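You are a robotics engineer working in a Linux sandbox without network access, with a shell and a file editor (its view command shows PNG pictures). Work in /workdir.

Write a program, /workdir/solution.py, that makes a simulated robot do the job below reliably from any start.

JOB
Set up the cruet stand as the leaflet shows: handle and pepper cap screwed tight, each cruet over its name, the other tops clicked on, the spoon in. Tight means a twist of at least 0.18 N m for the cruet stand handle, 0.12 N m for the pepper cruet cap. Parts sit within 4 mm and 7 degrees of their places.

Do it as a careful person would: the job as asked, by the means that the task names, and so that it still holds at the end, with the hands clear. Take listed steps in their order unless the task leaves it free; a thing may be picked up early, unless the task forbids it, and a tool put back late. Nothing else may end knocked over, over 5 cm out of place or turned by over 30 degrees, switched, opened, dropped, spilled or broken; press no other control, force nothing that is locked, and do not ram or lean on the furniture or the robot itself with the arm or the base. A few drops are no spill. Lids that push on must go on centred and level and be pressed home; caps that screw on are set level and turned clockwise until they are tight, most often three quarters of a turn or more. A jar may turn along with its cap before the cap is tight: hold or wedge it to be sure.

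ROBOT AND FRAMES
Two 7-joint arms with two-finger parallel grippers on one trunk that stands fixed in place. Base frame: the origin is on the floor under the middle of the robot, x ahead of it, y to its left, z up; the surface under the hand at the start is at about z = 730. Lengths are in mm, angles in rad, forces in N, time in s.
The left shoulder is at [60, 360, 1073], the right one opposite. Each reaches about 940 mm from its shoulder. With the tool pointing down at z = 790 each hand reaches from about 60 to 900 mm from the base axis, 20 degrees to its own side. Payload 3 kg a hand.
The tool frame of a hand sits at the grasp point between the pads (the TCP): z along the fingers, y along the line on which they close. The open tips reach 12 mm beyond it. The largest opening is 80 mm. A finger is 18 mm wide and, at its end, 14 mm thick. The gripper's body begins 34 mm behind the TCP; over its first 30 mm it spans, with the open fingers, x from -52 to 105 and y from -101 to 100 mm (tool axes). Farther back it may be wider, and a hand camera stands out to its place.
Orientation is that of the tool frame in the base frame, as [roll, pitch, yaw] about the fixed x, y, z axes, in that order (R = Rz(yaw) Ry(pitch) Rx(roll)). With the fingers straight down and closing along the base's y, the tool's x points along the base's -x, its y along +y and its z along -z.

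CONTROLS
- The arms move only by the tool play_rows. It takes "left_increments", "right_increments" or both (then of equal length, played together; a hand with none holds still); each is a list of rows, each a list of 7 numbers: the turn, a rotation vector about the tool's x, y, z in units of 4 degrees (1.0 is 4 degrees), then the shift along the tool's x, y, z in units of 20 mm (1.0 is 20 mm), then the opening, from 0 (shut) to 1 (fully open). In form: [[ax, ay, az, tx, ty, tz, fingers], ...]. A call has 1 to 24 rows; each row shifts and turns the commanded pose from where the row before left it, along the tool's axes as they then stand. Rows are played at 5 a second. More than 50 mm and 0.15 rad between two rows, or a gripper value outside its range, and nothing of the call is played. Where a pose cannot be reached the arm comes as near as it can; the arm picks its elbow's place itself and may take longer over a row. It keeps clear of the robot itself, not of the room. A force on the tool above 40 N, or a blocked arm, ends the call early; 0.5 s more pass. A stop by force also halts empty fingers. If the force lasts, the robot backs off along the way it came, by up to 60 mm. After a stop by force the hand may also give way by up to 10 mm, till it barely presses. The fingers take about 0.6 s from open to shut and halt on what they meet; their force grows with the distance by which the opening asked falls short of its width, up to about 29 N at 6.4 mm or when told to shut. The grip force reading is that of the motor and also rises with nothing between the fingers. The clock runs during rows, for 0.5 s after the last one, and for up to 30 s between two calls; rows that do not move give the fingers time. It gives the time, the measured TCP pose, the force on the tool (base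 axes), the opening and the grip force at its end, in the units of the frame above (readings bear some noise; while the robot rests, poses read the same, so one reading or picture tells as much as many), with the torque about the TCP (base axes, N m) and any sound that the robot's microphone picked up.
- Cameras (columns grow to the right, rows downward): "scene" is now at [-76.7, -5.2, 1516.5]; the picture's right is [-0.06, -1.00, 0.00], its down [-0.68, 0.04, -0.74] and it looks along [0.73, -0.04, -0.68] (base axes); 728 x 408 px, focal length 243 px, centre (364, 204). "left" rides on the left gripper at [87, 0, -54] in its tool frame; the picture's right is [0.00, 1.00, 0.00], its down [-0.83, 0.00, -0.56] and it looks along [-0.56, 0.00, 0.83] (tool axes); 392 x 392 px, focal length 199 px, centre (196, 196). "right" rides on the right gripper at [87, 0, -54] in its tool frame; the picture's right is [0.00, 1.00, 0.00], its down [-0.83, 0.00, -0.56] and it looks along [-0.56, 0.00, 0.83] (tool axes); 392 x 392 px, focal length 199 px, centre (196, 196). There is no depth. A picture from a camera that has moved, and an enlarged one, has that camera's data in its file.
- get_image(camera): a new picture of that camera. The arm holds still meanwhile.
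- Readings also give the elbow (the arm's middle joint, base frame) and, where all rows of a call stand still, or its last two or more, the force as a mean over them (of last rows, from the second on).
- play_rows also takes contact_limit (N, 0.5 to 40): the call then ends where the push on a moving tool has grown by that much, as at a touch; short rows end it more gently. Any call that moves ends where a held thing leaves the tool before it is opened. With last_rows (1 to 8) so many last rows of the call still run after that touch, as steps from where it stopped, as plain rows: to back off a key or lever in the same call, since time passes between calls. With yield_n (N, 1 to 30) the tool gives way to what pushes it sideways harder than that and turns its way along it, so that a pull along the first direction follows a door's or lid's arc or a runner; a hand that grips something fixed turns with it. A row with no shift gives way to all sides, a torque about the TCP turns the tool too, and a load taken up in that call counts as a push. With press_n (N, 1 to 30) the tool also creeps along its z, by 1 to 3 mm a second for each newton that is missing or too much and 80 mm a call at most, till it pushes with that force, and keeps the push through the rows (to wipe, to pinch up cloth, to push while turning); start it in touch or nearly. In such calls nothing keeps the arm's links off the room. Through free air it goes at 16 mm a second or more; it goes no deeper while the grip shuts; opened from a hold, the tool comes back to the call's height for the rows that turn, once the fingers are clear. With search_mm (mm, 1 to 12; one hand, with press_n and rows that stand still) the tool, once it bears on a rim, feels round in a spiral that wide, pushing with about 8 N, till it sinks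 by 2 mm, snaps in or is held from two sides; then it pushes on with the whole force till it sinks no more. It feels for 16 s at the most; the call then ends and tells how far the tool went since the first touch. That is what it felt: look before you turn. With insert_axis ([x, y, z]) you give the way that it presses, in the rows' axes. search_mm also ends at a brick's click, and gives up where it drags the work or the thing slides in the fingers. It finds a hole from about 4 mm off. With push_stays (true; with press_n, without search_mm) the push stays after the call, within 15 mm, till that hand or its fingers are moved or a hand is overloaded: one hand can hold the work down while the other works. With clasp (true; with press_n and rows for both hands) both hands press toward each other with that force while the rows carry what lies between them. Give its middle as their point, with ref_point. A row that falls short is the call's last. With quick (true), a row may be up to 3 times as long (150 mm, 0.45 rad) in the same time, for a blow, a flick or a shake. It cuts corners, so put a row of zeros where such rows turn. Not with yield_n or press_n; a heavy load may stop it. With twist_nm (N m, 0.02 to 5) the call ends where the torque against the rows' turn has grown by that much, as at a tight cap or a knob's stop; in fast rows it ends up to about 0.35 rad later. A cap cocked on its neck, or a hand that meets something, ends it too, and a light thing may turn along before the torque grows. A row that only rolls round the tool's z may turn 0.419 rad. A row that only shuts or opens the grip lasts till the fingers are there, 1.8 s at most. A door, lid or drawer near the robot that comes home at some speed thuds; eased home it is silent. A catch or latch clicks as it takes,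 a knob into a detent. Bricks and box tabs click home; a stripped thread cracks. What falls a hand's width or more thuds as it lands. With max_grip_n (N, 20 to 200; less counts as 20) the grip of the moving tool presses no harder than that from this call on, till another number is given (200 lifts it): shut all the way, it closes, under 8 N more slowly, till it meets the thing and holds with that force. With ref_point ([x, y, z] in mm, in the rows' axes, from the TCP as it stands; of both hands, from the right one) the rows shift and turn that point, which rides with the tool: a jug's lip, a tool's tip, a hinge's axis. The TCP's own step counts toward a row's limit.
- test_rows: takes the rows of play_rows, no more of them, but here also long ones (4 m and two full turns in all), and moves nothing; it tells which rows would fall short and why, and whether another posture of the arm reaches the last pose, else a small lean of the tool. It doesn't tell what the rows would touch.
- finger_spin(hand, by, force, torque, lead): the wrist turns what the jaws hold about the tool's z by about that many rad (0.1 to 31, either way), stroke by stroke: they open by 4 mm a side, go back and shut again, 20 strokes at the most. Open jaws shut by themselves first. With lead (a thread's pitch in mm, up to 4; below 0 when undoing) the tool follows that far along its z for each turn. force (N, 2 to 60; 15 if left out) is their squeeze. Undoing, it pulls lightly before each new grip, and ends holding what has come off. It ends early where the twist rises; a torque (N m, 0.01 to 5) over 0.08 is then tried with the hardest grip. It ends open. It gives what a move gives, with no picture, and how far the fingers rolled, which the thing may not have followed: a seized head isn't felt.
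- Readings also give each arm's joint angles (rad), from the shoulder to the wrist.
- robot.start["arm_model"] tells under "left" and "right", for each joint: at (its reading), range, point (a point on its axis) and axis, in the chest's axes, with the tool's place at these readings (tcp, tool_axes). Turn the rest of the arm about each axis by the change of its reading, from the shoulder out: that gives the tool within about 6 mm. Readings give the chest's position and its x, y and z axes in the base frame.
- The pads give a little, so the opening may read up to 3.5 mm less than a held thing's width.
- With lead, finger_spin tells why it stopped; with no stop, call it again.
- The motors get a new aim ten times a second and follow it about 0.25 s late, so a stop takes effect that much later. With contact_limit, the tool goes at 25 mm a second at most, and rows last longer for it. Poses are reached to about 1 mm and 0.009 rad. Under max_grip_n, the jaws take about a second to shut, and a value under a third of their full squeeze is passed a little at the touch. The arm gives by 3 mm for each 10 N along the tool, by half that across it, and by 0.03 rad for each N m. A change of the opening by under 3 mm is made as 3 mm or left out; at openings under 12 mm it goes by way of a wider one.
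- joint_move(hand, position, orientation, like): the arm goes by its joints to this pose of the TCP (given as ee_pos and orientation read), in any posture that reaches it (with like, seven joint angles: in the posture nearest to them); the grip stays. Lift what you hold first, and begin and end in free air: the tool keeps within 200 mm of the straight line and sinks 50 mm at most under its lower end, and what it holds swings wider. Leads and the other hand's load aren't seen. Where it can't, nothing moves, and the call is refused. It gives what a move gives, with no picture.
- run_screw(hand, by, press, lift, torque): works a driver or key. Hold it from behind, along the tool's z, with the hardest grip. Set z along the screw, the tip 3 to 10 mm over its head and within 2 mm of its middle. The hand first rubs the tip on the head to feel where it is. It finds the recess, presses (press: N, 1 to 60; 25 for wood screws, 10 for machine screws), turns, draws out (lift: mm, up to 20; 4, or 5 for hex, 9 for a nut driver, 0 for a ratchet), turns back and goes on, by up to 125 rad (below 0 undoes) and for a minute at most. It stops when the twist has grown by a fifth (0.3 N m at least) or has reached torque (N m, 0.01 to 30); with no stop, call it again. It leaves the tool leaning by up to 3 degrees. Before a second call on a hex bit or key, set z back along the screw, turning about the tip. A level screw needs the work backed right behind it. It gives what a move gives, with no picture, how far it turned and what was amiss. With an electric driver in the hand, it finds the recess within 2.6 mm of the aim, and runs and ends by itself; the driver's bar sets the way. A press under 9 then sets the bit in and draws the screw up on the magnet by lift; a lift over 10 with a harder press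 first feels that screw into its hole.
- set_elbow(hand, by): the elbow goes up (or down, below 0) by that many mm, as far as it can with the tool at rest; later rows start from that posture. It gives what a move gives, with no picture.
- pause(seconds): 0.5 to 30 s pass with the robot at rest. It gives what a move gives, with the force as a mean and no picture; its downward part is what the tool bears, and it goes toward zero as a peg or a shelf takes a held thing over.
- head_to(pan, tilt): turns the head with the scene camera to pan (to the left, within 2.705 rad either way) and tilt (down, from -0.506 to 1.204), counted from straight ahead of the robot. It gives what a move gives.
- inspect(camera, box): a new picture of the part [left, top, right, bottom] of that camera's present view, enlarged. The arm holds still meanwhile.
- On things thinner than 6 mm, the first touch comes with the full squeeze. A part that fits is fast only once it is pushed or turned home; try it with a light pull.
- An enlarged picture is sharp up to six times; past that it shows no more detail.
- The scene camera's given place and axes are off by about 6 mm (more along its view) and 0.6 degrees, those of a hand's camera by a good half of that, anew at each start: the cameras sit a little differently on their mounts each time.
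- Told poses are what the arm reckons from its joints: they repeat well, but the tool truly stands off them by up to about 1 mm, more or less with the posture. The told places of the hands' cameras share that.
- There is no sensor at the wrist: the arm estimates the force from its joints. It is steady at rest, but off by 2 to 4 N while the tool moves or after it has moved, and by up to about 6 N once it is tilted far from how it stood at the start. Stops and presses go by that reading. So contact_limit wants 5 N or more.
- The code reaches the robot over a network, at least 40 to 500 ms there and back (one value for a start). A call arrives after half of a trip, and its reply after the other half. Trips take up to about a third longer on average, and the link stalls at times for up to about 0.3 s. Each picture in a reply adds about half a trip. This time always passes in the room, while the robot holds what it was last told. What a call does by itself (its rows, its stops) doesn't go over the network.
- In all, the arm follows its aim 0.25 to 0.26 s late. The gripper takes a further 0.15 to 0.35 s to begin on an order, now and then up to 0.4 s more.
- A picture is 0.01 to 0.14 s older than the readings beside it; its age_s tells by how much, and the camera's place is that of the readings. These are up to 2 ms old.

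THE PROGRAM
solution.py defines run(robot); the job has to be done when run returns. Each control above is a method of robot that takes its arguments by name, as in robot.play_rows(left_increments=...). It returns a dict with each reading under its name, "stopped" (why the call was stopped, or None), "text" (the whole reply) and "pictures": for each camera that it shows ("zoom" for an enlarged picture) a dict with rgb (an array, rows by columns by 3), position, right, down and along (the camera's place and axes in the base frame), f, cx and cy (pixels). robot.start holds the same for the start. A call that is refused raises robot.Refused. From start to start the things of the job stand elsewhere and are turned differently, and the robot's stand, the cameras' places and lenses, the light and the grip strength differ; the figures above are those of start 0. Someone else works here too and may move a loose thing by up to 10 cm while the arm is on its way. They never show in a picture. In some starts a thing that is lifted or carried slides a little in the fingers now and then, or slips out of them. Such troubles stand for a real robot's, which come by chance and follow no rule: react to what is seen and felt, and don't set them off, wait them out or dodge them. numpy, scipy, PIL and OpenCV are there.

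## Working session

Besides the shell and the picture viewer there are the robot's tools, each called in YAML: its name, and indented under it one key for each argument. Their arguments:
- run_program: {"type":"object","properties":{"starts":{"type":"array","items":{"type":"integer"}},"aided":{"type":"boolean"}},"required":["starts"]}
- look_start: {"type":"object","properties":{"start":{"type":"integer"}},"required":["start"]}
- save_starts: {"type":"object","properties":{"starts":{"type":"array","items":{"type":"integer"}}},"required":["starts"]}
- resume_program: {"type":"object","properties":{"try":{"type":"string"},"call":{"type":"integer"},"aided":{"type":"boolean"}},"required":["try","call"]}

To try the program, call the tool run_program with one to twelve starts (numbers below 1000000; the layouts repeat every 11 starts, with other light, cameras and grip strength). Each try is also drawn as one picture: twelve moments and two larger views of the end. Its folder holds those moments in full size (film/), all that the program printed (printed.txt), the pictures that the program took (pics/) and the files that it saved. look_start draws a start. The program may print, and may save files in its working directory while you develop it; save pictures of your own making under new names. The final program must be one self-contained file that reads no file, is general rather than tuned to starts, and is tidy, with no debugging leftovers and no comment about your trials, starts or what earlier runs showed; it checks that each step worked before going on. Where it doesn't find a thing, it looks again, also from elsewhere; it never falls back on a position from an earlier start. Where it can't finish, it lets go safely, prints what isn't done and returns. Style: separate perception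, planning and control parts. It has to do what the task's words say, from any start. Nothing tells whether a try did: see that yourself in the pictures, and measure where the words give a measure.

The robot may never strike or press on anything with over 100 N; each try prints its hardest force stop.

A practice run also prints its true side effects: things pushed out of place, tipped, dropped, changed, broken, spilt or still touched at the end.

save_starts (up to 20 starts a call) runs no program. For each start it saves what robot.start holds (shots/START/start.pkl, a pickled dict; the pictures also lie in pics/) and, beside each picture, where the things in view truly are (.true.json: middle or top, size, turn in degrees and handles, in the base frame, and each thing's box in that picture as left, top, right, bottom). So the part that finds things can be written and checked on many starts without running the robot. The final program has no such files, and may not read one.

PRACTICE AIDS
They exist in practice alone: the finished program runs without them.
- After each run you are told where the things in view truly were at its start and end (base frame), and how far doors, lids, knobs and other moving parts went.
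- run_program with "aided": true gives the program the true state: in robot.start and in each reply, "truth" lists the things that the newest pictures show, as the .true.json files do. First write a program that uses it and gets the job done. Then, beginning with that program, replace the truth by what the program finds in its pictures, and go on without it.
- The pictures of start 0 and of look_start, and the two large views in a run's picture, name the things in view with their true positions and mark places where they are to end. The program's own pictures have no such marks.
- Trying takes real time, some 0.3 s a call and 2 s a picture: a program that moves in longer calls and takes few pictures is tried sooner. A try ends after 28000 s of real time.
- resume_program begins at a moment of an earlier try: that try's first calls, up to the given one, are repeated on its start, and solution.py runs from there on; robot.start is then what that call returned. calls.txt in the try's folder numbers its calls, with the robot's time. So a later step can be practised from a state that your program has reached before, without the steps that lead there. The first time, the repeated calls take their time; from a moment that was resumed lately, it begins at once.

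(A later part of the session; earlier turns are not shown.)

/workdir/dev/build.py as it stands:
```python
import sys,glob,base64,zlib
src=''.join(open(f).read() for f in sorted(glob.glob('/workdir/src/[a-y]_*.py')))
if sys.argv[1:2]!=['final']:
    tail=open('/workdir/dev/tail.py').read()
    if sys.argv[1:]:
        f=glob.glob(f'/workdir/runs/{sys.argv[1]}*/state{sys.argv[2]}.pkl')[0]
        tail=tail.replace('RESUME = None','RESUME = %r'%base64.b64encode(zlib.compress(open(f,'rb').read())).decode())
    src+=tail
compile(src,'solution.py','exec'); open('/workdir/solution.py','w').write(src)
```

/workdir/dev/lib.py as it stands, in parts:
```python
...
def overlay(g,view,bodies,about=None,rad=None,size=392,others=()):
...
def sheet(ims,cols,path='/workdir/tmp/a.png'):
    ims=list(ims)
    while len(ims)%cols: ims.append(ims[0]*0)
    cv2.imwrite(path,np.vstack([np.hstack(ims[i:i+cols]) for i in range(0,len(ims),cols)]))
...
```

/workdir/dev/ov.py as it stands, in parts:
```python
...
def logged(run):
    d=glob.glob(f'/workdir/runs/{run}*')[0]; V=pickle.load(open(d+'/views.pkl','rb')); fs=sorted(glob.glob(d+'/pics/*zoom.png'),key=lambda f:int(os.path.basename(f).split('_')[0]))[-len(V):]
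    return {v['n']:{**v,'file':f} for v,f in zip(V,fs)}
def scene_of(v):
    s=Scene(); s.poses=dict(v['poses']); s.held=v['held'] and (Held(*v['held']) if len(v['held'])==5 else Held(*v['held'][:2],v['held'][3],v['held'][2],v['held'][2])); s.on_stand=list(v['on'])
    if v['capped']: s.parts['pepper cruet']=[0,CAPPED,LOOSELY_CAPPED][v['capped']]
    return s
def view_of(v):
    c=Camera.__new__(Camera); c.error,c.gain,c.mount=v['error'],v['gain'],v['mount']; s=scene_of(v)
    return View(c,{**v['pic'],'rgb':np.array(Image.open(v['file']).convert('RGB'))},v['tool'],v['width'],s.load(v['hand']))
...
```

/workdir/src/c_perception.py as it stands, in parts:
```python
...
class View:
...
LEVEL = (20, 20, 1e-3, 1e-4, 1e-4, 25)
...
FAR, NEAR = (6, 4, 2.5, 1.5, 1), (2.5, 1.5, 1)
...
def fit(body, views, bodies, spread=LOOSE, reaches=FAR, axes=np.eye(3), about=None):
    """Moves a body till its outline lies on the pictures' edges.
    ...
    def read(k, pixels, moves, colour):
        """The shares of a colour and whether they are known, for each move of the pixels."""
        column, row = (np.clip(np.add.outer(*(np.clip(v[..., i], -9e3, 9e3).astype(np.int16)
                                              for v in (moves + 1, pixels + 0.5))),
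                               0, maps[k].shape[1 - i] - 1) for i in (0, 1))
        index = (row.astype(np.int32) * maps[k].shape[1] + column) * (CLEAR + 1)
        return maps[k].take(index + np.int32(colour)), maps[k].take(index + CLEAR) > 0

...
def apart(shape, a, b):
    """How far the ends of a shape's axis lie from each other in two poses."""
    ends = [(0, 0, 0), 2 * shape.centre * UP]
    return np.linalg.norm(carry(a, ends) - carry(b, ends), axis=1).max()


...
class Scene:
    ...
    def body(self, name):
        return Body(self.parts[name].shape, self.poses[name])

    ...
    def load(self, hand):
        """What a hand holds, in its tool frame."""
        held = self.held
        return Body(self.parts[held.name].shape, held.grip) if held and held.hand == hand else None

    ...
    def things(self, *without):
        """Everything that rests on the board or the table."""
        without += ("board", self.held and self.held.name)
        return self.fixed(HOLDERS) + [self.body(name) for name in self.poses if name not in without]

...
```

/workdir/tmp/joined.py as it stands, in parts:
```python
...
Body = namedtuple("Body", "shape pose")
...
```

```bash
cd /workdir && cat > dev/l.sh <<'EOF'
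#!/bin/bash
# l.sh rundir-pattern from-pattern lines [width]
f=$(ls -d /workdir/runs/*$1)/log.txt
sed -n "/${2:-.}/,\$p" $f | grep -vE '^    look' | grep -vE '^    [0-9]+ play_ [lr] [0-9]+  \[.*\]  *$' | sed 's/ q \[[^]]*\]//; s/ Mz [-0-9.]*//; s/{.contact_limit.: \([0-9]*\)}/c\1/; s/row [0-9]* (\(left\|right\) hand): //' | grep -vE "${5:- joint }" | head -${3:-40} | cut -c1-${4:-170}
EOF
chmod +x dev/l.sh; dev/l.sh start111 "===== mount the oil cruet" 30; grep "find oil cruet" runs/*start111/log.txt | head -1; grep -A14 "===== mount the oil cruet" runs/*start111/log.txt | grep look | head -4
```

```text
===== mount the oil cruet () call 503 [973s]
study oil cruet [973s]
   find oil cruet True s0.46 err [0.1 0.7 1.3] t90/92 y-175/9@0
reach_for oil cruet left [679.4 477.  756.1] az-85 l30 r0 -> [786.3  52.8 836.2] az-102 l60 r180 [994s]
   refit oil cruet True s0.49 err [0.  1.5 1.3] t90/92 y-175/9@0
   refit oil cruet False s0.38 err [0.  1.5 1.3] t90/92 y-175/9@0
!!!!! MISHAP the oil cruet is no longer where it was
recover [1005s]
    528 play_ l 23 c10 [674.7 526.6 902.3] az-84 l30 r0 F [0.4 0.6 1.3] w 30.9  
find_stand [1009s]
   find_stand True err [-0.8  0.5 -0.8] t0/0 y1/-89@0
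   notice_strays ['base', 'frame', 'handle']
===== mount the oil cruet () call 536 [1038s]
study oil cruet [1038s]
   find oil cruet True s0.46 err [-0.1  1.1  1.3] t90/92 y-174/9@0
reach_for oil cruet left [679.1 477.4 756.1] az-84 l30 r0 -> [786.   52.7 835.7] az-104 l60 r180 [1065s]
   refit oil cruet True s0.49 err [-0.   1.6  1.3] t90/92 y-175/9@0
   refit oil cruet False s0.36 err [-0.   1.6  1.3] t90/92 y-175/9@0
!!!!! MISHAP the oil cruet is no longer where it was
recover [1075s]
    557 play_ l 23 c10 [674.3 526.2 900.9] az-85 l30 r0 F [-0.5  1.8  0.4] w 30.9  
find_stand [1079s]
   find_stand True err [-0.7  0.5 -0.8] t0/0 y1/-89@0
   notice_strays ['base', 'frame', 'handle']
===== mount the oil cruet () call 565 [1110s]
study oil cruet [1110s]
   find oil cruet True s0.46 err [-0.2  0.8  1.3] t90/92 y-174/9@0
reach_for oil cruet left [679.1 477.1 756.1] az-84 l30 r0 -> [786.1  52.6 835.7] az-104 l60 r180 [1133s]
   refit oil cruet True s0.49 err [0.  1.4 1.3] t90/92 y-175/9@0
   refit oil cruet False s0.36 err [0.  1.4 1.3] t90/92 y-175/9@0
   find oil cruet True s0.49 err [-1.1  1.1  1.3] t90/92 y-174/9@0
    look 513 pic 84
    look 517 pic 85
    look 540 pic 90
    look 547 pic 91
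```

```bash
cd /workdir && export OMP_NUM_THREADS=1 OPENBLAS_NUM_THREADS=1 && sed -i "s#glob.glob(f'/workdir/runs/{run}\*')\[0\]#sorted(glob.glob(f'/workdir/runs/{run}*')+glob.glob(f'/workdir/runs/*start{run}'))[-1]#" dev/ov.py && sed -i "s#f=glob.glob(f'/workdir/runs/{sys.argv\[1\]}\*/state{sys.argv\[2\]}.pkl')\[0\]#f=glob.glob(f'/workdir/runs/*{sys.argv[1]}*/state{sys.argv[2]}.pkl')[0]#" dev/build.py && sed -i 's#ls -d /workdir/runs/\*$1)#ls -d /workdir/runs/*$1* | tail -1)#' dev/l.sh; grep -A24 "===== mount the oil cruet" runs/*start111/log.txt | grep look | head -4; cat > tmp/t18.py <<'EOF'
import sys; sys.argv=['x']; exec(open('dev/ov.py').read())
Lg=logged('111'); ks=[k for k in sorted(Lg) if 505<k<528]; print(ks); n='oil cruet'
s=scene_of(Lg[ks[-1]]); V=[view_of(Lg[k]) for k in ks]; ims=[]
for v in V[-2:]:
    f=fit(s.body(n),[v],s.things(n),LEVEL); t=fit(s.body(n),[v],s.things(n),(1,1,1,1,1,1),NEAR); print(f.support,f.seen,apart(s.parts[n].shape,f.pose,s.poses[n]),t.support)
    ims+=[overlay(g,v,[s.body(n)],size=450),overlay(g,v,[Body(s.parts[n].shape,f.pose)],size=450)]
sheet(ims,4)
EOF
python tmp/t18.py
```

```text
    look 513 pic 84
    look 517 pic 85
    look 523 pic 86
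    look 526 pic 87
[513, 517, 523, 526]
0.5628255915114911 352.33402753811936 1.911638324377555 0.5843563370383396
0.3756690188650108 309.08944870053335 7.950867141261544 0.4726746106157947
```

View /workdir/tmp/a.png

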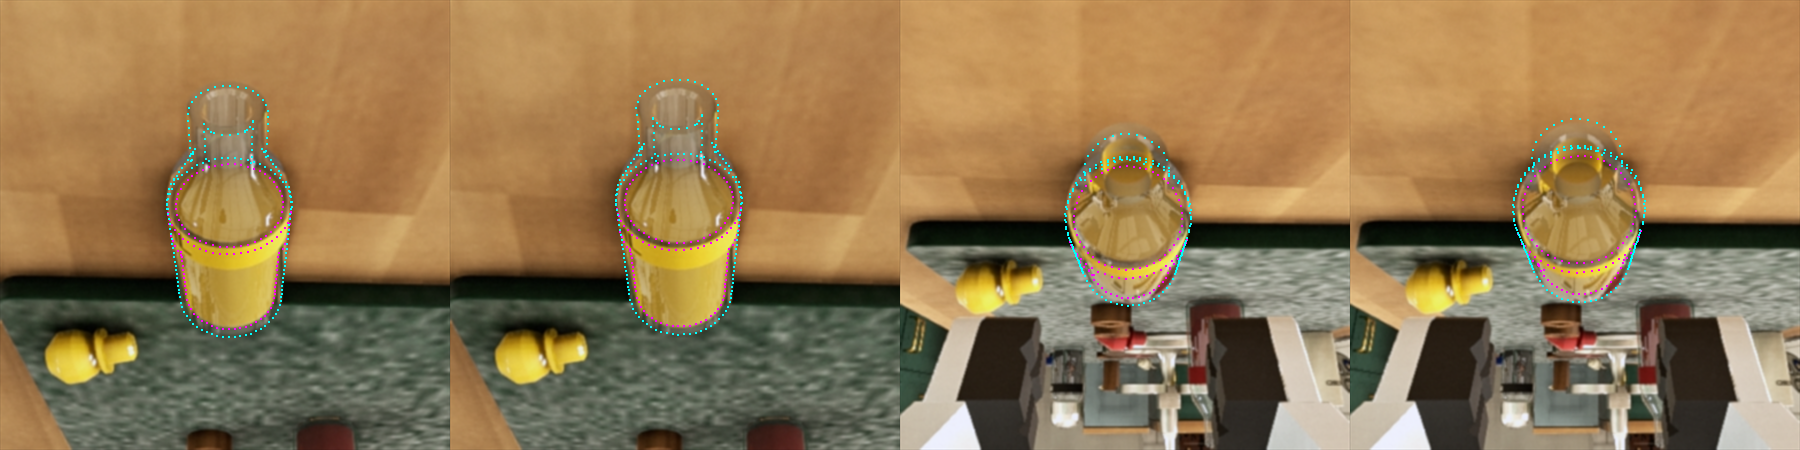

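```bash
cd /workdir && dev/l.sh start112 "===== mount the oil cruet" 60 230 "xxx"; grep -E "hemmed|===== (make|mount the frame)" runs/*start112/log.txt
```

```text
===== mount the oil cruet () call 612 [1043s]
study oil cruet [1043s]
   find oil cruet True s0.53 err [-0.1  0.3 -0.4] t0/0 y-30/103@0
reach_for oil cruet left [842.5  44.3 824.2] az0 l20 r180 -> [614.2  23.4 827.2] az-30 l20 r180 [1063s]
    622 joint r 0  [ 499.6 -450.1 1149.8] az0 l20 r180 F [-0.5 -1.  -0.9] w 43.5  
    626 joint l 0  [ 569.7   43.4 1100. ] az0 l20 r180 F [ 0.8 -0.7  1.7] w 30.8  
   refit oil cruet True s0.51 err [ 0.6  0.7 -0.4] t0/0 y-30/103@0
   refit oil cruet True s0.52 err [ 1.1  0.8 -0.4] t0/0 y-30/103@0
    636 play_ l 10 c8 [841.   44.4 831.5] az0 l20 r180 F [ 1.8 -0.4  1. ] w 30.8  
    637 play_ l 2 c8 [844.3  44.5 824.2] az0 l20 r180 F [ 1.3 -1.4  2.1] w 30.8  
   refit_held oil cruet s0.63 seen 286 err [2.1 1.5 0.8] t1/1 y-30/104@0 in tool [-26.6  -1.9  77.7] lean 20.6
put_down oil cruet left [843.   44.8 852.9] az0 l20 r180 -> [613.5  21.5 826.7] az-16 l21 r180 [1092s]
   refit_held oil cruet s0.63 seen 282 err [1.7 1.1 1. ] t0/0 y-45/89@0 in tool [-26.9  -1.9  77.6] lean 20.6
    647 play_ l 6 c8 [613.7  21.6 839. ] az-16 l21 r180 F [ 1.9 -1.2  1.4] w 19.9  
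    648 play_ l 14 c6 [613.7  21.2 825. ] az-15 l21 r180 F [ 1.3 -0.1  2.6] w 19.9 touch 
let_go [1104s]
study oil cruet [1106s]
   find oil cruet True s0.56 err [ 0.9  1.7 -0.4] t0/0 y-160/89@0
reach_for oil cruet left [612.   28.3 823.4] az-55 l50 r180 -> [756.9 127.1 836.7] az-105 l50 r180 [1117s]
   refit oil cruet True s0.54 err [ 0.9  1.8 -0.4] t0/0 y-160/89@0
   refit oil cruet True s0.54 err [ 1.   1.6 -0.4] t0/0 y-160/89@0
    667 play_ l 10 c8 [608.9  32.5 828.4] az-54 l50 r180 F [ 1.8 -0.8  3.8] w 31.0  
    668 play_ l 2 c8 [612.   28.  822.8] az-55 l50 r180 F [ 1.4 -0.9  3.8] w 31.0  
   refit_held oil cruet s0.58 seen 118 err [1.8 0.9 0.7] t1/1 y-160/89@0 in tool [-56.8  -1.2  59.2] lean 49.4
insert oil cruet left [612.   28.5 852.2] az-55 l50 r180 -> [756.2 128.5 836.6] az-105 l49 r180 [1133s]
    675 REFUSED joint_move was refused: it found no way there; nothing moved {'hand': 'left', 'position': [570.0, 149.63930943758606, 1100.0], 'orientation': [3.1370742799947884, -0.8622455747369343, -1.8306611532379409], 'like': 
    676 REFUSED joint_move was refused: it found no way there; nothing moved {'hand': 'left', 'position': [520.0, 200.0, 1130.0], 'orientation': [3.141592653589793, 2.220446049250313e-16, 3.141592653589793], 'like': [-0.2539606671
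    677 REFUSED joint_move was refused: it found no way there; nothing moved {'hand': 'left', 'position': [570.0, 149.63930943758606, 1100.0], 'orientation': [3.1370742799947884, -0.8622455747369343, -1.8306611532379409], 'like': 
    678 REFUSED joint_move was refused: it found no way there; nothing moved {'hand': 'left', 'position': [570.0, 149.63930943758606, 1100.0], 'orientation': [3.1370742799947884, -0.8622455747369343, -1.8306611532379409]}
!!!!! MISHAP the left arm found no way by its joints
recover [1138s]
    680 play_ l 18 c10 [ 570.    27.4 1178.2] az-54 l51 r180 F [ 1.4 -1.3  1.7] w 19.8  {'left hand out of reach, approached as far as the arm can': 'row 17 (row 17: joint 5, 6 at its end (1 is at the shoulder); short by 7.0 mm an
find_stand [1144s]
    682 REFUSED joint_move was refused: it found no way there; nothing moved {'hand': 'left', 'position': [570.0, 14.620595457144933, 1100.0], 'orientation': [3.141592653589793, -0.5585053606381853, 0.0], 'like': [-0.8622477414521
    683 REFUSED joint_move was refused: it found no way there; nothing moved {'hand': 'left', 'position': [520.0, 200.0, 1130.0], 'orientation': [3.141592653589793, 2.220446049250313e-16, 3.141592653589793], 'like': [-0.2539606671
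    684 REFUSED joint_move was refused: it found no way there; nothing moved {'hand': 'left', 'position': [570.0, 14.620595457144933, 1100.0], 'orientation': [3.141592653589793, -0.5585053606381853, 0.0], 'like': [-0.8622477414521
    685 REFUSED joint_move was refused: it found no way there; nothing moved {'hand': 'left', 'position': [570.0, 14.620595457144933, 1100.0], 'orientation': [3.141592653589793, -0.5585053606381853, 0.0]}
recover [1147s]
    687 play_ l 18 c10 [ 569.4   27.2 1186.9] az-54 l52 r180 F [ 1.6 -1.5  1.9] w 19.8  {'left hand out of reach, approached as far as the arm can': 'row 3 (row 3: joint 5, 6 at its end (1 is at the shoulder); short by 7.0 mm and 
find_stand [1150s]
    689 REFUSED joint_move was refused: it found no way there; nothing moved {'hand': 'left', 'position': [570.0, 14.620595457144933, 1100.0], 'orientation': [3.141592653589793, -0.5585053606381853, 0.0], 'like': [-0.8622477414521
    690 REFUSED joint_move was refused: it found no way there; nothing moved {'hand': 'left', 'position': [520.0, 200.0, 1130.0], 'orientation': [3.141592653589793, 2.220446049250313e-16, 3.141592653589793], 'like': [-0.2539606671
    691 REFUSED joint_move was refused: it found no way there; nothing moved {'hand': 'left', 'position': [570.0, 14.620595457144933, 1100.0], 'orientation': [3.141592653589793, -0.5585053606381853, 0.0], 'like': [-0.8622477414521
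    692 REFUSED joint_move was refused: it found no way there; nothing moved {'hand': 'left', 'position': [570.0, 14.620595457144933, 1100.0], 'orientation': [3.141592653589793, -0.5585053606381853, 0.0]}
   refit_held oil cruet s0.49 seen 118 err [0.9 1.1 0.5] t2/2 y-159/89@0 in tool [-56.9  -1.2  59.2] lean 49.4
put_down oil cruet left [ 569.4   27.2 1186.9] az-54 l52 r180 -> [ 610.2 -162.6  826.3] az30 l49 r180 [1156s]
    696 REFUSED joint_move was refused: it found no way there; nothing moved {'hand': 'left', 'position': [570.0, -30.0, 1100.0], 'orientation': [3.1370397610577765, -0.8630549267513206, 0.5270547379752386], 'like': [1.29124171756
    697 REFUSED joint_move was refused: it found no way there; nothing moved {'hand': 'left', 'position': [520.0, 200.0, 1130.0], 'orientation': [3.141592653589793, 2.220446049250313e-16, 3.141592653589793], 'like': [0.56273626097
    698 REFUSED joint_move was refused: it found no way there; nothing moved {'hand': 'left', 'position': [570.0, -30.0, 1100.0], 'orientation': [3.1370397610577765, -0.8630549267513206, 0.5270547379752386], 'like': [1.29124171756
    699 REFUSED joint_move was refused: it found no way there; nothing moved {'hand': 'left', 'position': [570.0, -30.0, 1100.0], 'orientation': [3.1370397610577765, -0.8630549267513206, 0.5270547379752386]}
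    700 play_ l 24 c6 [ 568.5   27.6 1139. ] az-54 l52 r180 F [ 1.4 -2.   2.5] w 19.8  
    701 play_ l 24 c6 [ 567.8   28.7 1090.6] az-54 l52 r180 F [ 1.3 -1.9  3.4] w 19.8  
    702 play_ l 24 c6 [ 567.7   30.4 1042.8] az-54 l52 r180 F [ 1.7 -1.1  2.6] w 19.8  
    703 play_ l 24 c6 [567.   31.5 994.6] az-54 l52 r180 F [ 1.1 -1.7  2.9] w 19.8  
    704 play_ l 24 c6 [566.5  32.2 946.4] az-54 l52 r180 F [ 2.1 -1.5  2.5] w 19.8  
    705 play_ l 24 c6 [565.4  33.4 899.2] az-54 l52 r180 F [ 1.  -0.8  2.7] w 19.8  
    706 play_ l 24 c6 [565.3  35.  850.4] az-54 l52 r180 F [ 1.7 -1.5  3.5] w 19.8  
    707 play_ l 24 c6 [565.   35.7 824.4] az-54 l52 r180 F [ 3.  -1.1  4.9] w 19.8 touch 
let_go [1201s]
    709 play_ l 5  [542.1  67.3 855.4] az-54 l52 r180 F [ 2.  -2.   3.3] w 30.8  {'heard': 'thud, thud'}
===== make room () call 153 [261s]
===== mount the frame () call 161 [303s]
```

View /workdir/runs/035_start112/film.png

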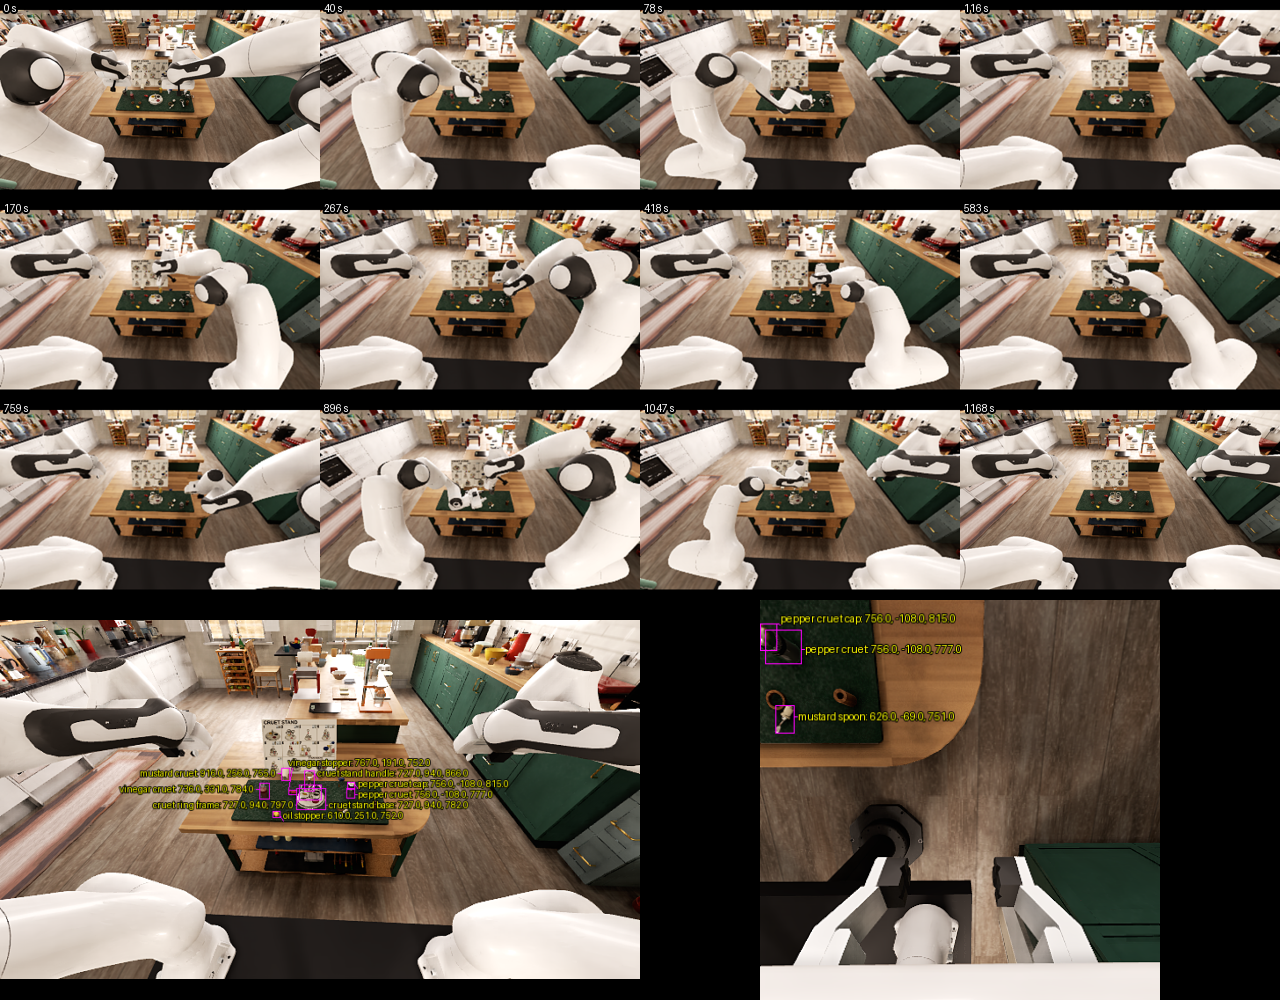

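```bash
cd /workdir && grep -E "^    (6(5[5-9]|6[0-9]|7[0-9]|80)|709|71[0-9]) " runs/*start112/log.txt | sed 's/ F \[[^]]*\]//; s/ Mz [-0-9.]*//; s/joint_move was refused: it found no way there; nothing moved//' | cut -c1-420 | grep -v "play_ l [0-9]* {" | tail -16; cat runs/*start112/calls.txt | sed -n '672,678p' | cut -c1-300; python - <<'EOF'
import pickle
st=pickle.load(open('/workdir/shots/0/start.pkl','rb')); print(st['arm_model']['left'])
EOF
grep -c REFUSED runs/0[23]*/log.txt | grep -v ":0"
```

```text
    656 play_ l 9  [ 528.   -55.3 1010.9] az-0 l32 r180 w 31.0 q [ 2.1 -1.1  0.8 -1.6]  
    660 play_ l 11  [589.7  59.1 940.4] az-55 l50 r180 w 31.0 q [ 2.  -2.3 -0.1 -1.7]  
    661 play_ l 1  [589.6  59.4 940.4] az-55 l50 r180 w 31.0 q [ 2.  -2.3 -0.1 -1.7]  
    664 play_ l 4  [590.4  60.  855.7] az-55 l50 r180 w 31.0 q [ 2.  -2.5  0.1 -1.8]  
    669 play_ l 3  [611.7  28.  824.6] az-55 l50 r180 w 19.8 q [ 1.8 -2.5  0.1 -1.8]  
    671 play_ l 4  [611.9  28.4 852.2] az-55 l50 r180 w 19.8 q [ 1.9 -2.5  0.  -1.8]  
    674 play_ l 13  [ 571.1   27.1 1100.4] az-55 l50 r180 w 19.8 q [ 1.9 -2.3 -0.5 -1.3]  
    675 REFUSED  {'hand': 'left', 'position': [570.0, 149.63930943758606, 1100.0], 'orientation': [3.1370742799947884, -0.8622455747369343, -1.8306611532379409], 'like': [-0.9978314415387274, 0.12268016579778127, 1.1743631720700947, 2.048514139769267, 0.7925310805580548, 1.2590797917390617, 1.148613513513514]}
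    676 REFUSED  {'hand': 'left', 'position': [520.0, 200.0, 1130.0], 'orientation': [3.141592653589793, 2.220446049250313e-16, 3.141592653589793], 'like': [-0.2539606671628807, -0.26095157201136965, 0.53998704214336, 2.161178765472444, 0.14230810829497412, 1.2089515968491034, 0.22028702702702718]}
    677 REFUSED  {'hand': 'left', 'position': [570.0, 149.63930943758606, 1100.0], 'orientation': [3.1370742799947884, -0.8622455747369343, -1.8306611532379409], 'like': [-0.9978314415387274, 0.12268016579778127, 1.1743631720700947, 2.048514139769267, 0.7925310805580548, 1.2590797917390617, 1.148613513513514]}
    678 REFUSED  {'hand': 'left', 'position': [570.0, 149.63930943758606, 1100.0], 'orientation': [3.1370742799947884, -0.8622455747369343, -1.8306611532379409]}
    709 play_ l 5  [542.1  67.3 855.4] az-54 l52 r180 w 30.8 q [ 2.2 -2.6  0.2 -1.8]  {'heard': 'thud, thud'}
    710 play_ l 12  [ 542.1   65.7 1099.8] az-54 l52 r180 w 30.8 q [ 2.1 -2.1 -0.4 -1.6]  
    711 joint l 0  [ 500.2  450.  1150.1] az0 l20 r180 w 30.8 q [ 2.5 -0.2  0.8 -3.2]  
672 1099.3 s pause
673 1099.3 s inspect
674 1102.7 s play_rows
675 1104.0 s pause
676 1108.0 s play_rows
677 1109.2 s play_rows
678 1110.5 s pause
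{'at': [0.12549, -0.19373, 0.09931, 2.31623, 0.02182, 1.01875, 0.21031], 'range': [[-2.86234, 2.86234], [-1.72788, 1.72788], [-2.86234, 2.86234], [0.10472, 3.03687], [-2.86234, 2.86234], [-0.57596, 3.12414], [-3.64774, 2.07694]], 'point': [[60.0, 360.0, 0.0], [60.0, 360.0, 0.0], [-0.4, 367.6, 310.1], [78.5, 349.4, 325.9], [440.1, 270.0, 194.6], [440.1, 270.0, 194.6], [526.1, 251.6, 87.5]], 'axis': [[0.0, 0.0, -1.0], [0.1252, 0.9921, 0.0], [0.191, -0.0241, -0.9813], [0.2211, 0.9751, 0.0191], [-0.8323, 0.1785, 0.5248], [0.21, 0.9777, 0.0005], [0.0004, -0.0006, 1.0]], 'slides': [False, False, False, False, False, False, False], 'tcp': [526.0, 251.6, -12.5], 'tool_axes': [[-1.0, 0.0013, 0.0004], [0.0013, 1.0, 0.0006], [-0.0004, 0.0006, -1.0]]}
runs/027_start0/log.txt:1
runs/028_start0/log.txt:2
runs/032_start0/log.txt:2
runs/033_start0/log.txt:1
runs/035_start111/log.txt:2
runs/035_start112/log.txt:16
runs/035_start113/log.txt:2
```

```bash
cd /workdir && tail -1 runs/*start112/calls.txt; for f in runs/027*/log.txt runs/028*/log.txt runs/032*/log.txt runs/*start111/log.txt runs/*start113/log.txt; do grep -B1 -A2 REFUSED $f | grep -v "^--" | sed 's/ F \[[^]]*\]//; s/ Mz [-0-9.]*//; s/joint_move was refused: it found no way there; nothing moved//; s/\([0-9]\.[0-9][0-9]\)[0-9]*/\1/g' | cut -c1-220; echo; done | head -60
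```

```text
696 1168.4 s pause
    342 play_ r 15  [ 570.6 -243.9 1100.6] az126 l32 r180 w 17.2 q [1.9 0.5 1.5 0.9]  
    343 REFUSED  {'hand': 'right', 'position': [570.0, -52.29, 1100.0], 'orientation': [-3.12, 1.06, -2.53], 'like': [-0.81, -0.17, 1.42, 2.16, 2.40, 0.09, -2.25]}
    344 joint r 0  [ 519.9 -200.2 1129.6] az-0 l0 r0 w 17.2 q [2.2 0.1 1.2 0.2]  
    346 joint r 0  [ 570.2  -52.5 1099.9] az34 l61 r0 w 17.2 q [ 2.2  2.3  0.1 -2.1]  

    342 play_ r 15  [ 569.5 -269.2 1100.8] az127 l32 r180 w 9.2 q [1.9 0.4 1.5 0.8]  
    343 REFUSED  {'hand': 'right', 'position': [570.0, -53.03, 1100.0], 'orientation': [3.14, 1.01, -2.54], 'like': [1.65, 0.00, -1.02, 2.08, 2.58, -0.05, -2.56]}
    344 joint r 0  [ 519.8 -200.2 1130.5] az0 l0 r0 w 9.2 q [ 2.2 -0.   1.2  0.4]  
    346 REFUSED  {'hand': 'right', 'position': [570.0, -53.03, 1100.0], 'orientation': [3.14, 1.01, -2.54], 'like': [1.65, 0.00, -1.02, 2.08, 2.58, -0.05, -2.56]}
    347 joint r 0  [ 570.   -52.7 1100.5] az34 l58 r0 w 9.2 q [ 2.3  2.   0.3 -1.7]  
    350 play_ r 12  [733.8 -54.4 916.5] az34 l58 r0 w 9.2 q [ 1.8  2.4  0.6 -1.8]  

    795 play_ r 13  [ 568.    31.  1099.4] az-60 l60 r180 w 33.2 q [ 1.4 -1.2  1.9 -0.9]  
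    796 REFUSED  {'hand': 'right', 'position': [570.0, -104.40, 1100.0], 'orientation': [3.14, -1.05, 1.79], 'like': [1.17, 0.19, -1.05, 2.04, 1.22, 1.46, 0.99]}
    797 joint r 0  [ 520.  -200.  1130.1] az0 l0 r0 w 33.2 q [ 2.2 -0.   1.2  0.4]  
    799 joint r 0  [ 570.  -104.3 1099.4] az103 l61 r180 w 33.2 q [2.  1.2 1.4 1. ]  
    951 play_ l 20  [ 570.   270.4 1100.5] az-0 l9 r180 w 19.6 q [ 2.2  0.1  0.9 -3. ]  
    952 REFUSED  {'hand': 'left', 'position': [570.0, -30.0, 1100.0], 'orientation': [-0.00, -1.38, -2.90], 'like': [0.58, 0.32, 0.36, 2.14, -2.06, 1.50, -0.70]}
    953 joint l 0  [ 519.9  200.2 1129.8] az-0 l0 r0 w 19.6 q [2.2 0.2 1.2 0.2]  
    955 joint l 0  [ 570.6  -30.  1099.7] az14 l100 r180 w 19.6 q [ 2.1 -2.   1.5 -0.7]  

    258 play_ r 18  [ 571.2 -157.7 1100.4] az77 l32 r180 w 9.2 q [2.2 0.7 0.9 1.7]  
    259 REFUSED  {'hand': 'right', 'position': [570.0, 8.82, 1100.0], 'orientation': [-3.14, 0.98, -2.47], 'like': [0.54, 0.11, 0.20, 1.95, 2.43, -0.12, -2.40]}
    260 joint r 0  [ 519.9 -200.1 1129.7] az-0 l0 r0 w 9.2 q [ 2.2 -0.   1.2  0.4]  
    262 REFUSED  {'hand': 'right', 'position': [570.0, 8.82, 1100.0], 'orientation': [-3.14, 0.98, -2.47], 'like': [0.54, 0.11, 0.20, 1.95, 2.43, -0.12, -2.40]}
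    263 joint r 0  [ 569.9    9.2 1099.9] az38 l56 r0 w 9.2 q [ 2.4 -0.3 -0.3  0.2]  
    266 play_ r 13  [751.9   7.  917.5] az38 l56 r0 w 9.2 q [ 1.7 -0.5 -0.4  0.2]  

    676 play_ l 14  [ 569.9   73.2 1099.6] az-108 l49 r180 w 20.5 q [2.  0.9 1.3 1.2]  
    677 REFUSED  {'hand': 'left', 'position': [570.0, 117.20, 1100.0], 'orientation': [3.14, -0.55, 0.0], 'like': [-0.08, -0.18, 0.54, 2.35, -0.32, 0.46, -2.40]}
    678 joint l 0  [ 520.   200.2 1129.9] az-0 l0 r0 w 20.5 q [2.2 0.1 1.2 0.2]  
    680 joint l 0  [ 570.3  117.4 1099.7] az-0 l32 r180 w 20.5 q [ 2.4 -0.4  0.5 -2.4]  
    749 play_ l 14  [ 569.3   73.2 1099.4] az-108 l47 r180 w 20.2 q [2.  0.9 1.3 1.2]  
    750 REFUSED  {'hand': 'left', 'position': [570.0, 117.26, 1100.0], 'orientation': [3.14, -0.55, 0.0], 'like': [-0.08, -0.18, 0.54, 2.35, -0.32, 0.46, -2.40]}
    751 joint l 0  [ 520.4  199.5 1130.3] az0 l0 r0 w 20.2 q [2.2 0.1 1.2 0.2]  
    753 joint l 0  [ 570.3  116.5 1100.5] az0 l32 r180 w 20.2 q [ 2.4 -0.4  0.5 -2.4]  
```

```bash
cd /workdir && dev/l.sh start113 "===== mount the oil cruet" 22 200; echo; dev/l.sh start113 "===== set the cap on" 12; echo; dev/l.sh start114 "===== mount the frame" 14
```

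```text
===== mount the oil cruet () call 630 [1113s]
study oil cruet [1113s]
   find oil cruet True s0.60 err [ 0.4 -0.5  0.6] t0/0 y0/169@0
reach_for oil cruet left [760.9 276.5 824.4] az-60 l50 r180 -> [778.1  72.1 838.4] az-108 l50 r180 [1128s]
   refit oil cruet True s0.58 err [ 0.4 -0.2  0.6] t0/0 y0/169@0
   refit oil cruet True s0.57 err [0.3 0.  0.6] t0/0 y0/169@0
    654 play_ l 10 c8 [758.1 282.4 829.8] az-60 l50 r180 F [-0.4 -3.2 -0.7] w 31.0  
    655 play_ l 3 c8 [760.5 276.9 823.4] az-60 l50 r180 F [ 1.2 -4.4 -1.6] w 31.0  
   refit_held oil cruet s0.60 seen 111 err [0.6 0.4 1.6] t1/1 y-0/169@0 in tool [-57.2  -0.2  59. ] lean 49.5
insert oil cruet left [761.4 276.3 852.3] az-60 l50 r180 -> [778.1  73.  838.4] az-108 l50 r180 [1148s]
   refit_held oil cruet SLID s0.47 seen 108 err [ 0.7 -1.7 -1.6] t1/1 y-48/121@0 in tool [-58.7  -0.5  62.1] lean 48.5
   track base True 1 views s0.41/0.41 seen 995/989 err [ 0.3 -0.   0.7] t0/0 y-3/-93@0
   refit_held oil cruet SLID s0.53 seen 115 err [  1.5  -1.4 -11.1] t0/2 y-48/121@0 in tool [-65.5  -1.6  68. ] lean 48.5
   track base True 2 views s0.42/0.44 seen 2020/1026 err [0.4 0.1 1.1] t0/0 y-3/-93@0
   refit_held oil cruet s0.56 seen 114 err [  1.2  -0.6 -11.2] t0/3 y-48/121@0 in tool [-65.7  -1.4  67.7] lean 48.7
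   track base True 3 views s0.42/0.44 seen 2728/709 err [0.4 0.2 1. ] t0/0 y-3/-93@0
    672 play_ l 24 c6 [777.8  72.8 849.6] az-108 l49 r180 F [-1.5 -1.3 -0.6] w 20.5  
    673 play_ l 4 c6 [777.8  73.7 841.6] az-108 l49 r180 F [-0.9 -1.9 -1.3] w 20.5  
!!!!! MISHAP there is nothing under the oil cruet
recover [1175s]
    675 play_ l 18 c10 [778.2  73.2 932.1] az-108 l49 r180 F [ 2.3 -1.8 -0.7] w 20.5  
find_stand [1180s]

===== set the cap on () call 408 [720s]
study pepper cruet [720s]
   find pepper cruet True s0.43 err [-0.1 -1.1  0.6] t0/0 y-145/-144@0
study pepper cruet [733s]
   find pepper cruet True s0.44 err [ 0.1 -0.9  0.6] t0/0 y-145/-144@0
reach_for pepper cruet left [850.6 393.1 789.2] az5 l10 r180 -> [ 634.6 -180.   792.2] az-45 l10 r180 [744s]
   refit pepper cruet True s0.42 err [ 0.  -1.   0.6] t0/0 y-145/-144@0
   refit pepper cruet False s0.15 err [10.  27.   0.6] t0/0 y-145/-141@0
!!!!! MISHAP the pepper cruet is no longer where it was
recover [753s]
    438 play_ l 22 c10 [833.9 391.3 947.6] az5 l10 r180 F [ 0.2 -3.7  0.8] w 48.2  
find_stand [755s]

===== mount the frame () call 152 [271s]
study frame [271s]
   find frame True s0.71 err [-0.1  0.5  0.3] t0/0 y103/103@0
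reach_for frame right [ 814.7 -261.8  765.1] az13 l10 r180 -> [742.7  41.  808.4] az0 l10 r180 [303s]
   refit frame True s0.71 err [0.1 0.6 0.3] t0/0 y103/103@0
   refit frame True s0.70 err [0.2 0.6 0.3] t0/0 y103/103@0
    170 play_ r 10 c8 [ 813.7 -262.   772.3] az13 l10 r180 F [-0.3  1.  -0.7] w 30.9  
    171 play_ r 2 c8 [ 815.  -262.   765.4] az13 l10 r180 F [ 0.9  1.1 -1.1] w 30.9  
    174 play_ r 4  [ 815.1 -261.5  795. ] az13 l10 r180 F [-0.6  1.7 -1.2] w 0.0 the held thing left the tool 
!!!!! MISHAP the right grip is 0 mm wide instead of 21
recover [325s]
    178 play_ r 22 c10 [ 806.6 -262.9  904.4] az13 l10 r180 F [ 0.   1.7 -1.6] w 30.9  
find_stand [328s]
   find_stand True err [-0.4  0.4 -0.2] t0/0 y0/-90@0
```

```bash
cd /workdir && dev/l.sh start114 "===== mount the oil cruet" 16 260; echo; dev/l.sh start114 "===== mount the mustard lid" 62 200
```

```text
===== mount the oil cruet () call 588 [1010s]
study oil cruet [1010s]
   find oil cruet True s0.51 err [-1.3  1.4  0.6] t82/83 y88/96@0
reach_for oil cruet left [917.  234.3 756.3] az-1 l28 r180 -> [631.2  86.2 770.2] az55 l25 r180 [1032s]
   refit oil cruet True s0.55 err [-2.6  0.8 -5.2] t90/83 y88/96@0
   refit oil cruet True s0.55 err [-2.5  0.9 -5.2] t90/83 y88/96@0
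    612 play_ l 10 c8 [909.8 233.8 771.6] az-2 l20 r180 F [ 0.6 -2.7  0.3] w 47.9  {'left hand out of reach, approached as far as the arm can': 'row 9 (row 9: the arm is stretched; short by 5.0 mm and 0.0 rad)'}
    613 play_ l 5 c8 [909.  235.2 768.2] az-2 l20 r180 F [ 1.3 -2.8  0.4] w 47.9  {'left hand out of reach, approached as far as the arm can': 'row 2 (row 2: the arm is stretched; short by 5.0 mm and 0.0 rad)'}
!!!!! MISHAP the left hand fell short: out of reach
recover [1044s]
    615 play_ l 22 c10 [891.7 235.6 874.5] az-2 l20 r180 F [ 0.3 -2.5 -0.2] w 47.9  
find_stand [1047s]
   find_stand True err [-2.2  1.5 -0.2] t0/0 y-2/-92@0
   notice_strays ['base', 'frame', 'handle']
===== mount the oil cruet () call 623 [1076s]
study oil cruet [1076s]

===== mount the mustard lid () call 949 [1599s]
study mustard lid [1599s]
   find mustard lid True s0.53 err [ 0.2  0.5 -0.2] t0/0 y0/144@0
reach_for mustard lid right [ 753.7 -148.   759.5] az45 l50 r180 -> [712.9  71.3 833.4] az-32 l50 r180 [1615s]
   refit mustard lid True s0.61 err [ 0.7  0.3 -0.2] t0/0 y0/144@0
   refit mustard lid True s0.66 err [ 0.7  0.6 -0.2] t0/0 y0/144@0
    973 play_ r 10 c8 [ 750.5 -152.2  764.5] az46 l50 r180 F [-2.3  2.1 -1.1] w 47.9  
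    974 play_ r 2 c8 [ 754.3 -147.5  759.7] az45 l50 r180 F [-2.9  0.9 -1.1] w 47.9  
   refit_held mustard lid s0.74 seen 194 err [-0.2  0.2 -0.4] t0/0 y-0/145@0 in tool [-10.2  -0.5  14. ] lean 50.0
insert mustard lid right [ 754.2 -148.1  790.4] az45 l50 r180 -> [712.1  71.2 832.5] az-31 l50 r180 [1630s]
   refit_held mustard lid s0.76 seen 192 err [ 0.5  0.8 -0.5] t1/1 y-77/68@0 in tool [-10.2  -0.3  14.1] lean 50.0
   track base True 1 views s0.42/0.44 seen 1318/1338 err [-0.8  1.  -0.3] t0/0 y-1/-92@0
   track_host True err [ 0.2 -0.5 -0.3] t0/0 y-1/29@0
   refit_held mustard lid s0.75 seen 192 err [-0.5  0.1 -0.9] t1/0 y-77/68@0 in tool [-10.4  -0.2  13.8] lean 50.1
   track base True 2 views s0.45/0.47 seen 2726/1396 err [-0.9  1.  -0.3] t0/0 y-1/-92@0
   track_host True err [ 0.3 -0.2 -0.2] t0/0 y-1/29@0
   refit_held mustard lid s0.73 seen 191 err [-0.2 -0.  -0.5] t0/0 y-77/68@0 in tool [-10.7  -0.1  13.9] lean 50.1
   track base True 3 views s0.44/0.44 seen 3687/964 err [-1.   0.9 -0.3] t0/0 y-1/-92@0
   track_host True err [ 0.3 -0.2 -0.2] t0/0 y-1/29@0
    991 play_ r 10 c6 [714.2  72.4 833.8] az-31 l50 r180 F [-1.1  1.  -0.9] w 36.4 touch 
    992 play_ r 8 {'press_n': 14} [714.3  72.7 833.2] az-32 l50 r180 F [-2.7 -0.3 13.8] w 36.7  
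    993 play_ r 8 {'press_n': 24} [714.4  72.9 832.7] az-32 l50 r180 F [-4.6 -2.2 23.6] w 36.7  
    994 play_ r 8 {'press_n': 30} [714.6  72.9 832.5] az-32 l50 r180 F [-5.3 -3.8 29.8] w 36.7  
    995 play_ r 8 {'press_n': 30} [714.7  72.9 832.5] az-32 l50 r180 F [-4.9 -3.4 29.7] w 36.7  
    996 play_ r 8 {'press_n': 1} [714.1  72.3 833.2] az-32 l50 r180 F [-0.9  1.6  1.5] w 36.7  
    999 play_ r 11 c6 [715.8  72.  833.9] az-31 l50 r180 F [-0.4  0.  -0.3] w 36.4 touch 
    1000 play_ r 8 {'press_n': 14} [716.1  72.  832.7] az-32 l50 r180 F [-2.9 -2.2 13.8] w 36.7  
    1001 play_ r 8 {'press_n': 24} [716.1  72.2 831.9] az-32 l50 r180 F [-5.9 -5.3 22.4] w 36.7  
    1002 play_ r 8 {'press_n': 30} [716.1  72.2 831.3] az-32 l50 r180 F [-6.5 -5.1 28.9] w 36.7  
    1003 play_ r 8 {'press_n': 30} [716.1  72.3 831. ] az-32 l51 r180 F [-7.  -5.1 28.9] w 37.1  
    1004 play_ r 8 {'press_n': 1} [716.2  72.1 831.2] az-32 l50 r180 F [-1.4  0.   1.9] w 37.1  
    1007 play_ r 10 c6 [715.   72.7 831.1] az-32 l50 r180 F [-0.9  0.6  0. ] w 37.1 touch 
    1008 play_ r 8 {'press_n': 14} [715.1  72.6 830.9] az-32 l50 r180 F [-3.  -3.9 13.6] w 37.1  
    1009 play_ r 8 {'press_n': 24} [715.4  72.8 830.8] az-31 l50 r180 F [-5.  -6.4 23.4] w 37.1  
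    1010 play_ r 8 {'press_n': 30} [715.7  73.2 827.3] az-31 l50 r180 F [-4.2 -7.9 29.7] w 37.1  
    1011 play_ r 8 {'press_n': 30} [715.8  73.3 827.2] az-31 l50 r180 F [-4.1 -6.6 30.1] w 37.1  
    1012 play_ r 8 {'press_n': 1} [715.4  73.3 827.3] az-31 l50 r180 F [1.  0.7 1.9] w 37.1  
    1015 play_ r 11 c6 [714.   72.8 827.8] az-32 l50 r180 F [-0.6  1.5 -0.7] w 37.1 touch 
    1016 play_ r 8 {'press_n': 14} [714.9  72.4 827.3] az-31 l50 r180 F [-1.1 -1.7 12.5] w 37.1  
    1017 play_ r 8 {'press_n': 24} [714.9  72.8 826.7] az-31 l51 r180 F [ 0.3 -2.5 23.9] w 37.1  
    1018 play_ r 8 {'press_n': 30} [714.7  73.3 823.5] az-31 l51 r180 F [-3.4 -3.4 22.9] w 37.1  
    1019 play_ r 8 {'press_n': 30} [714.4  73.6 821.5] az-31 l50 r180 F [-4.1 -4.3 25.3] w 37.1  
    1020 play_ r 8 {'press_n': 1} [713.6  72.9 821.8] az-32 l50 r180 F [-1.   1.3 -0.8] w 37.1  
    1023 play_ r 11 c6 [712.9  72.6 822.4] az-31 l50 r180 F [ 1.8  1.4 -1.8] w 37.1  
!!!!! MISHAP there is nothing under the mustard lid
recover [1759s]
    1025 play_ r 18 c10 [711.8  72.5 840.1] az-31 l50 r180 F [-0.4  1.2 -1.1] w 37.1 touch 
find_stand [1764s]
   find_stand True err [-1.   0.4 -0.2] t0/0 y-1/-92@0
   notice_strays ['base', 'frame', 'handle', 'oil cruet', 'vinegar cruet', 'pepper cruet', 'mustard cruet', 'oil stopper', 'vinegar stopper']
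   refit_held mustard lid SLID s0.75 seen 210 err [ 0.7  0.8 -0.4] t18/17 y-47/103@0 in tool [-2.4 -0.4  8.1] lean 49.7
put_down mustard lid right [ 654.   -37.6 1007.1] az-0 l32 r180 -> [ 775.4 -238.2  775.4] az107 l42 r0 [1844s]
   refit_held mustard lid s0.64 seen 208 err [ 0.6  1.6 -1.4] t90/89 y-180/0@0 in tool [-2.7 -0.3  9.3] lean 49.6
    1040 play_ r 6 c8 [ 775.3 -239.5  788.3] az106 l42 r0 F [ 0.3  0.6 -0.9] w 37.1  
    1041 play_ r 14 c6 [ 776.3 -239.6  764.8] az106 l43 r0 F [ 0.2  1.1 -1. ] w 37.1 touch 
let_go [1855s]
===== mount the mustard lid () call 1043 [1857s]
study mustard lid [1857s]
   find mustard lid True s0.50 err [-0.3 -0.1 -0.3] t90/90 y-0/0@0
reach_for mustard lid right [ 775.7 -242.6  769.7] az90 l0 r0 -> [707.   70.3 824.3] az-1 l90 r180 [1864s]
   refit mustard lid True s0.63 err [-0.2 -0.3 -0.3] t90/90 y-0/0@0
   refit mustard lid True s0.68 err [-0.1 -0.6 -0.3] t90/90 y-0/0@0
```

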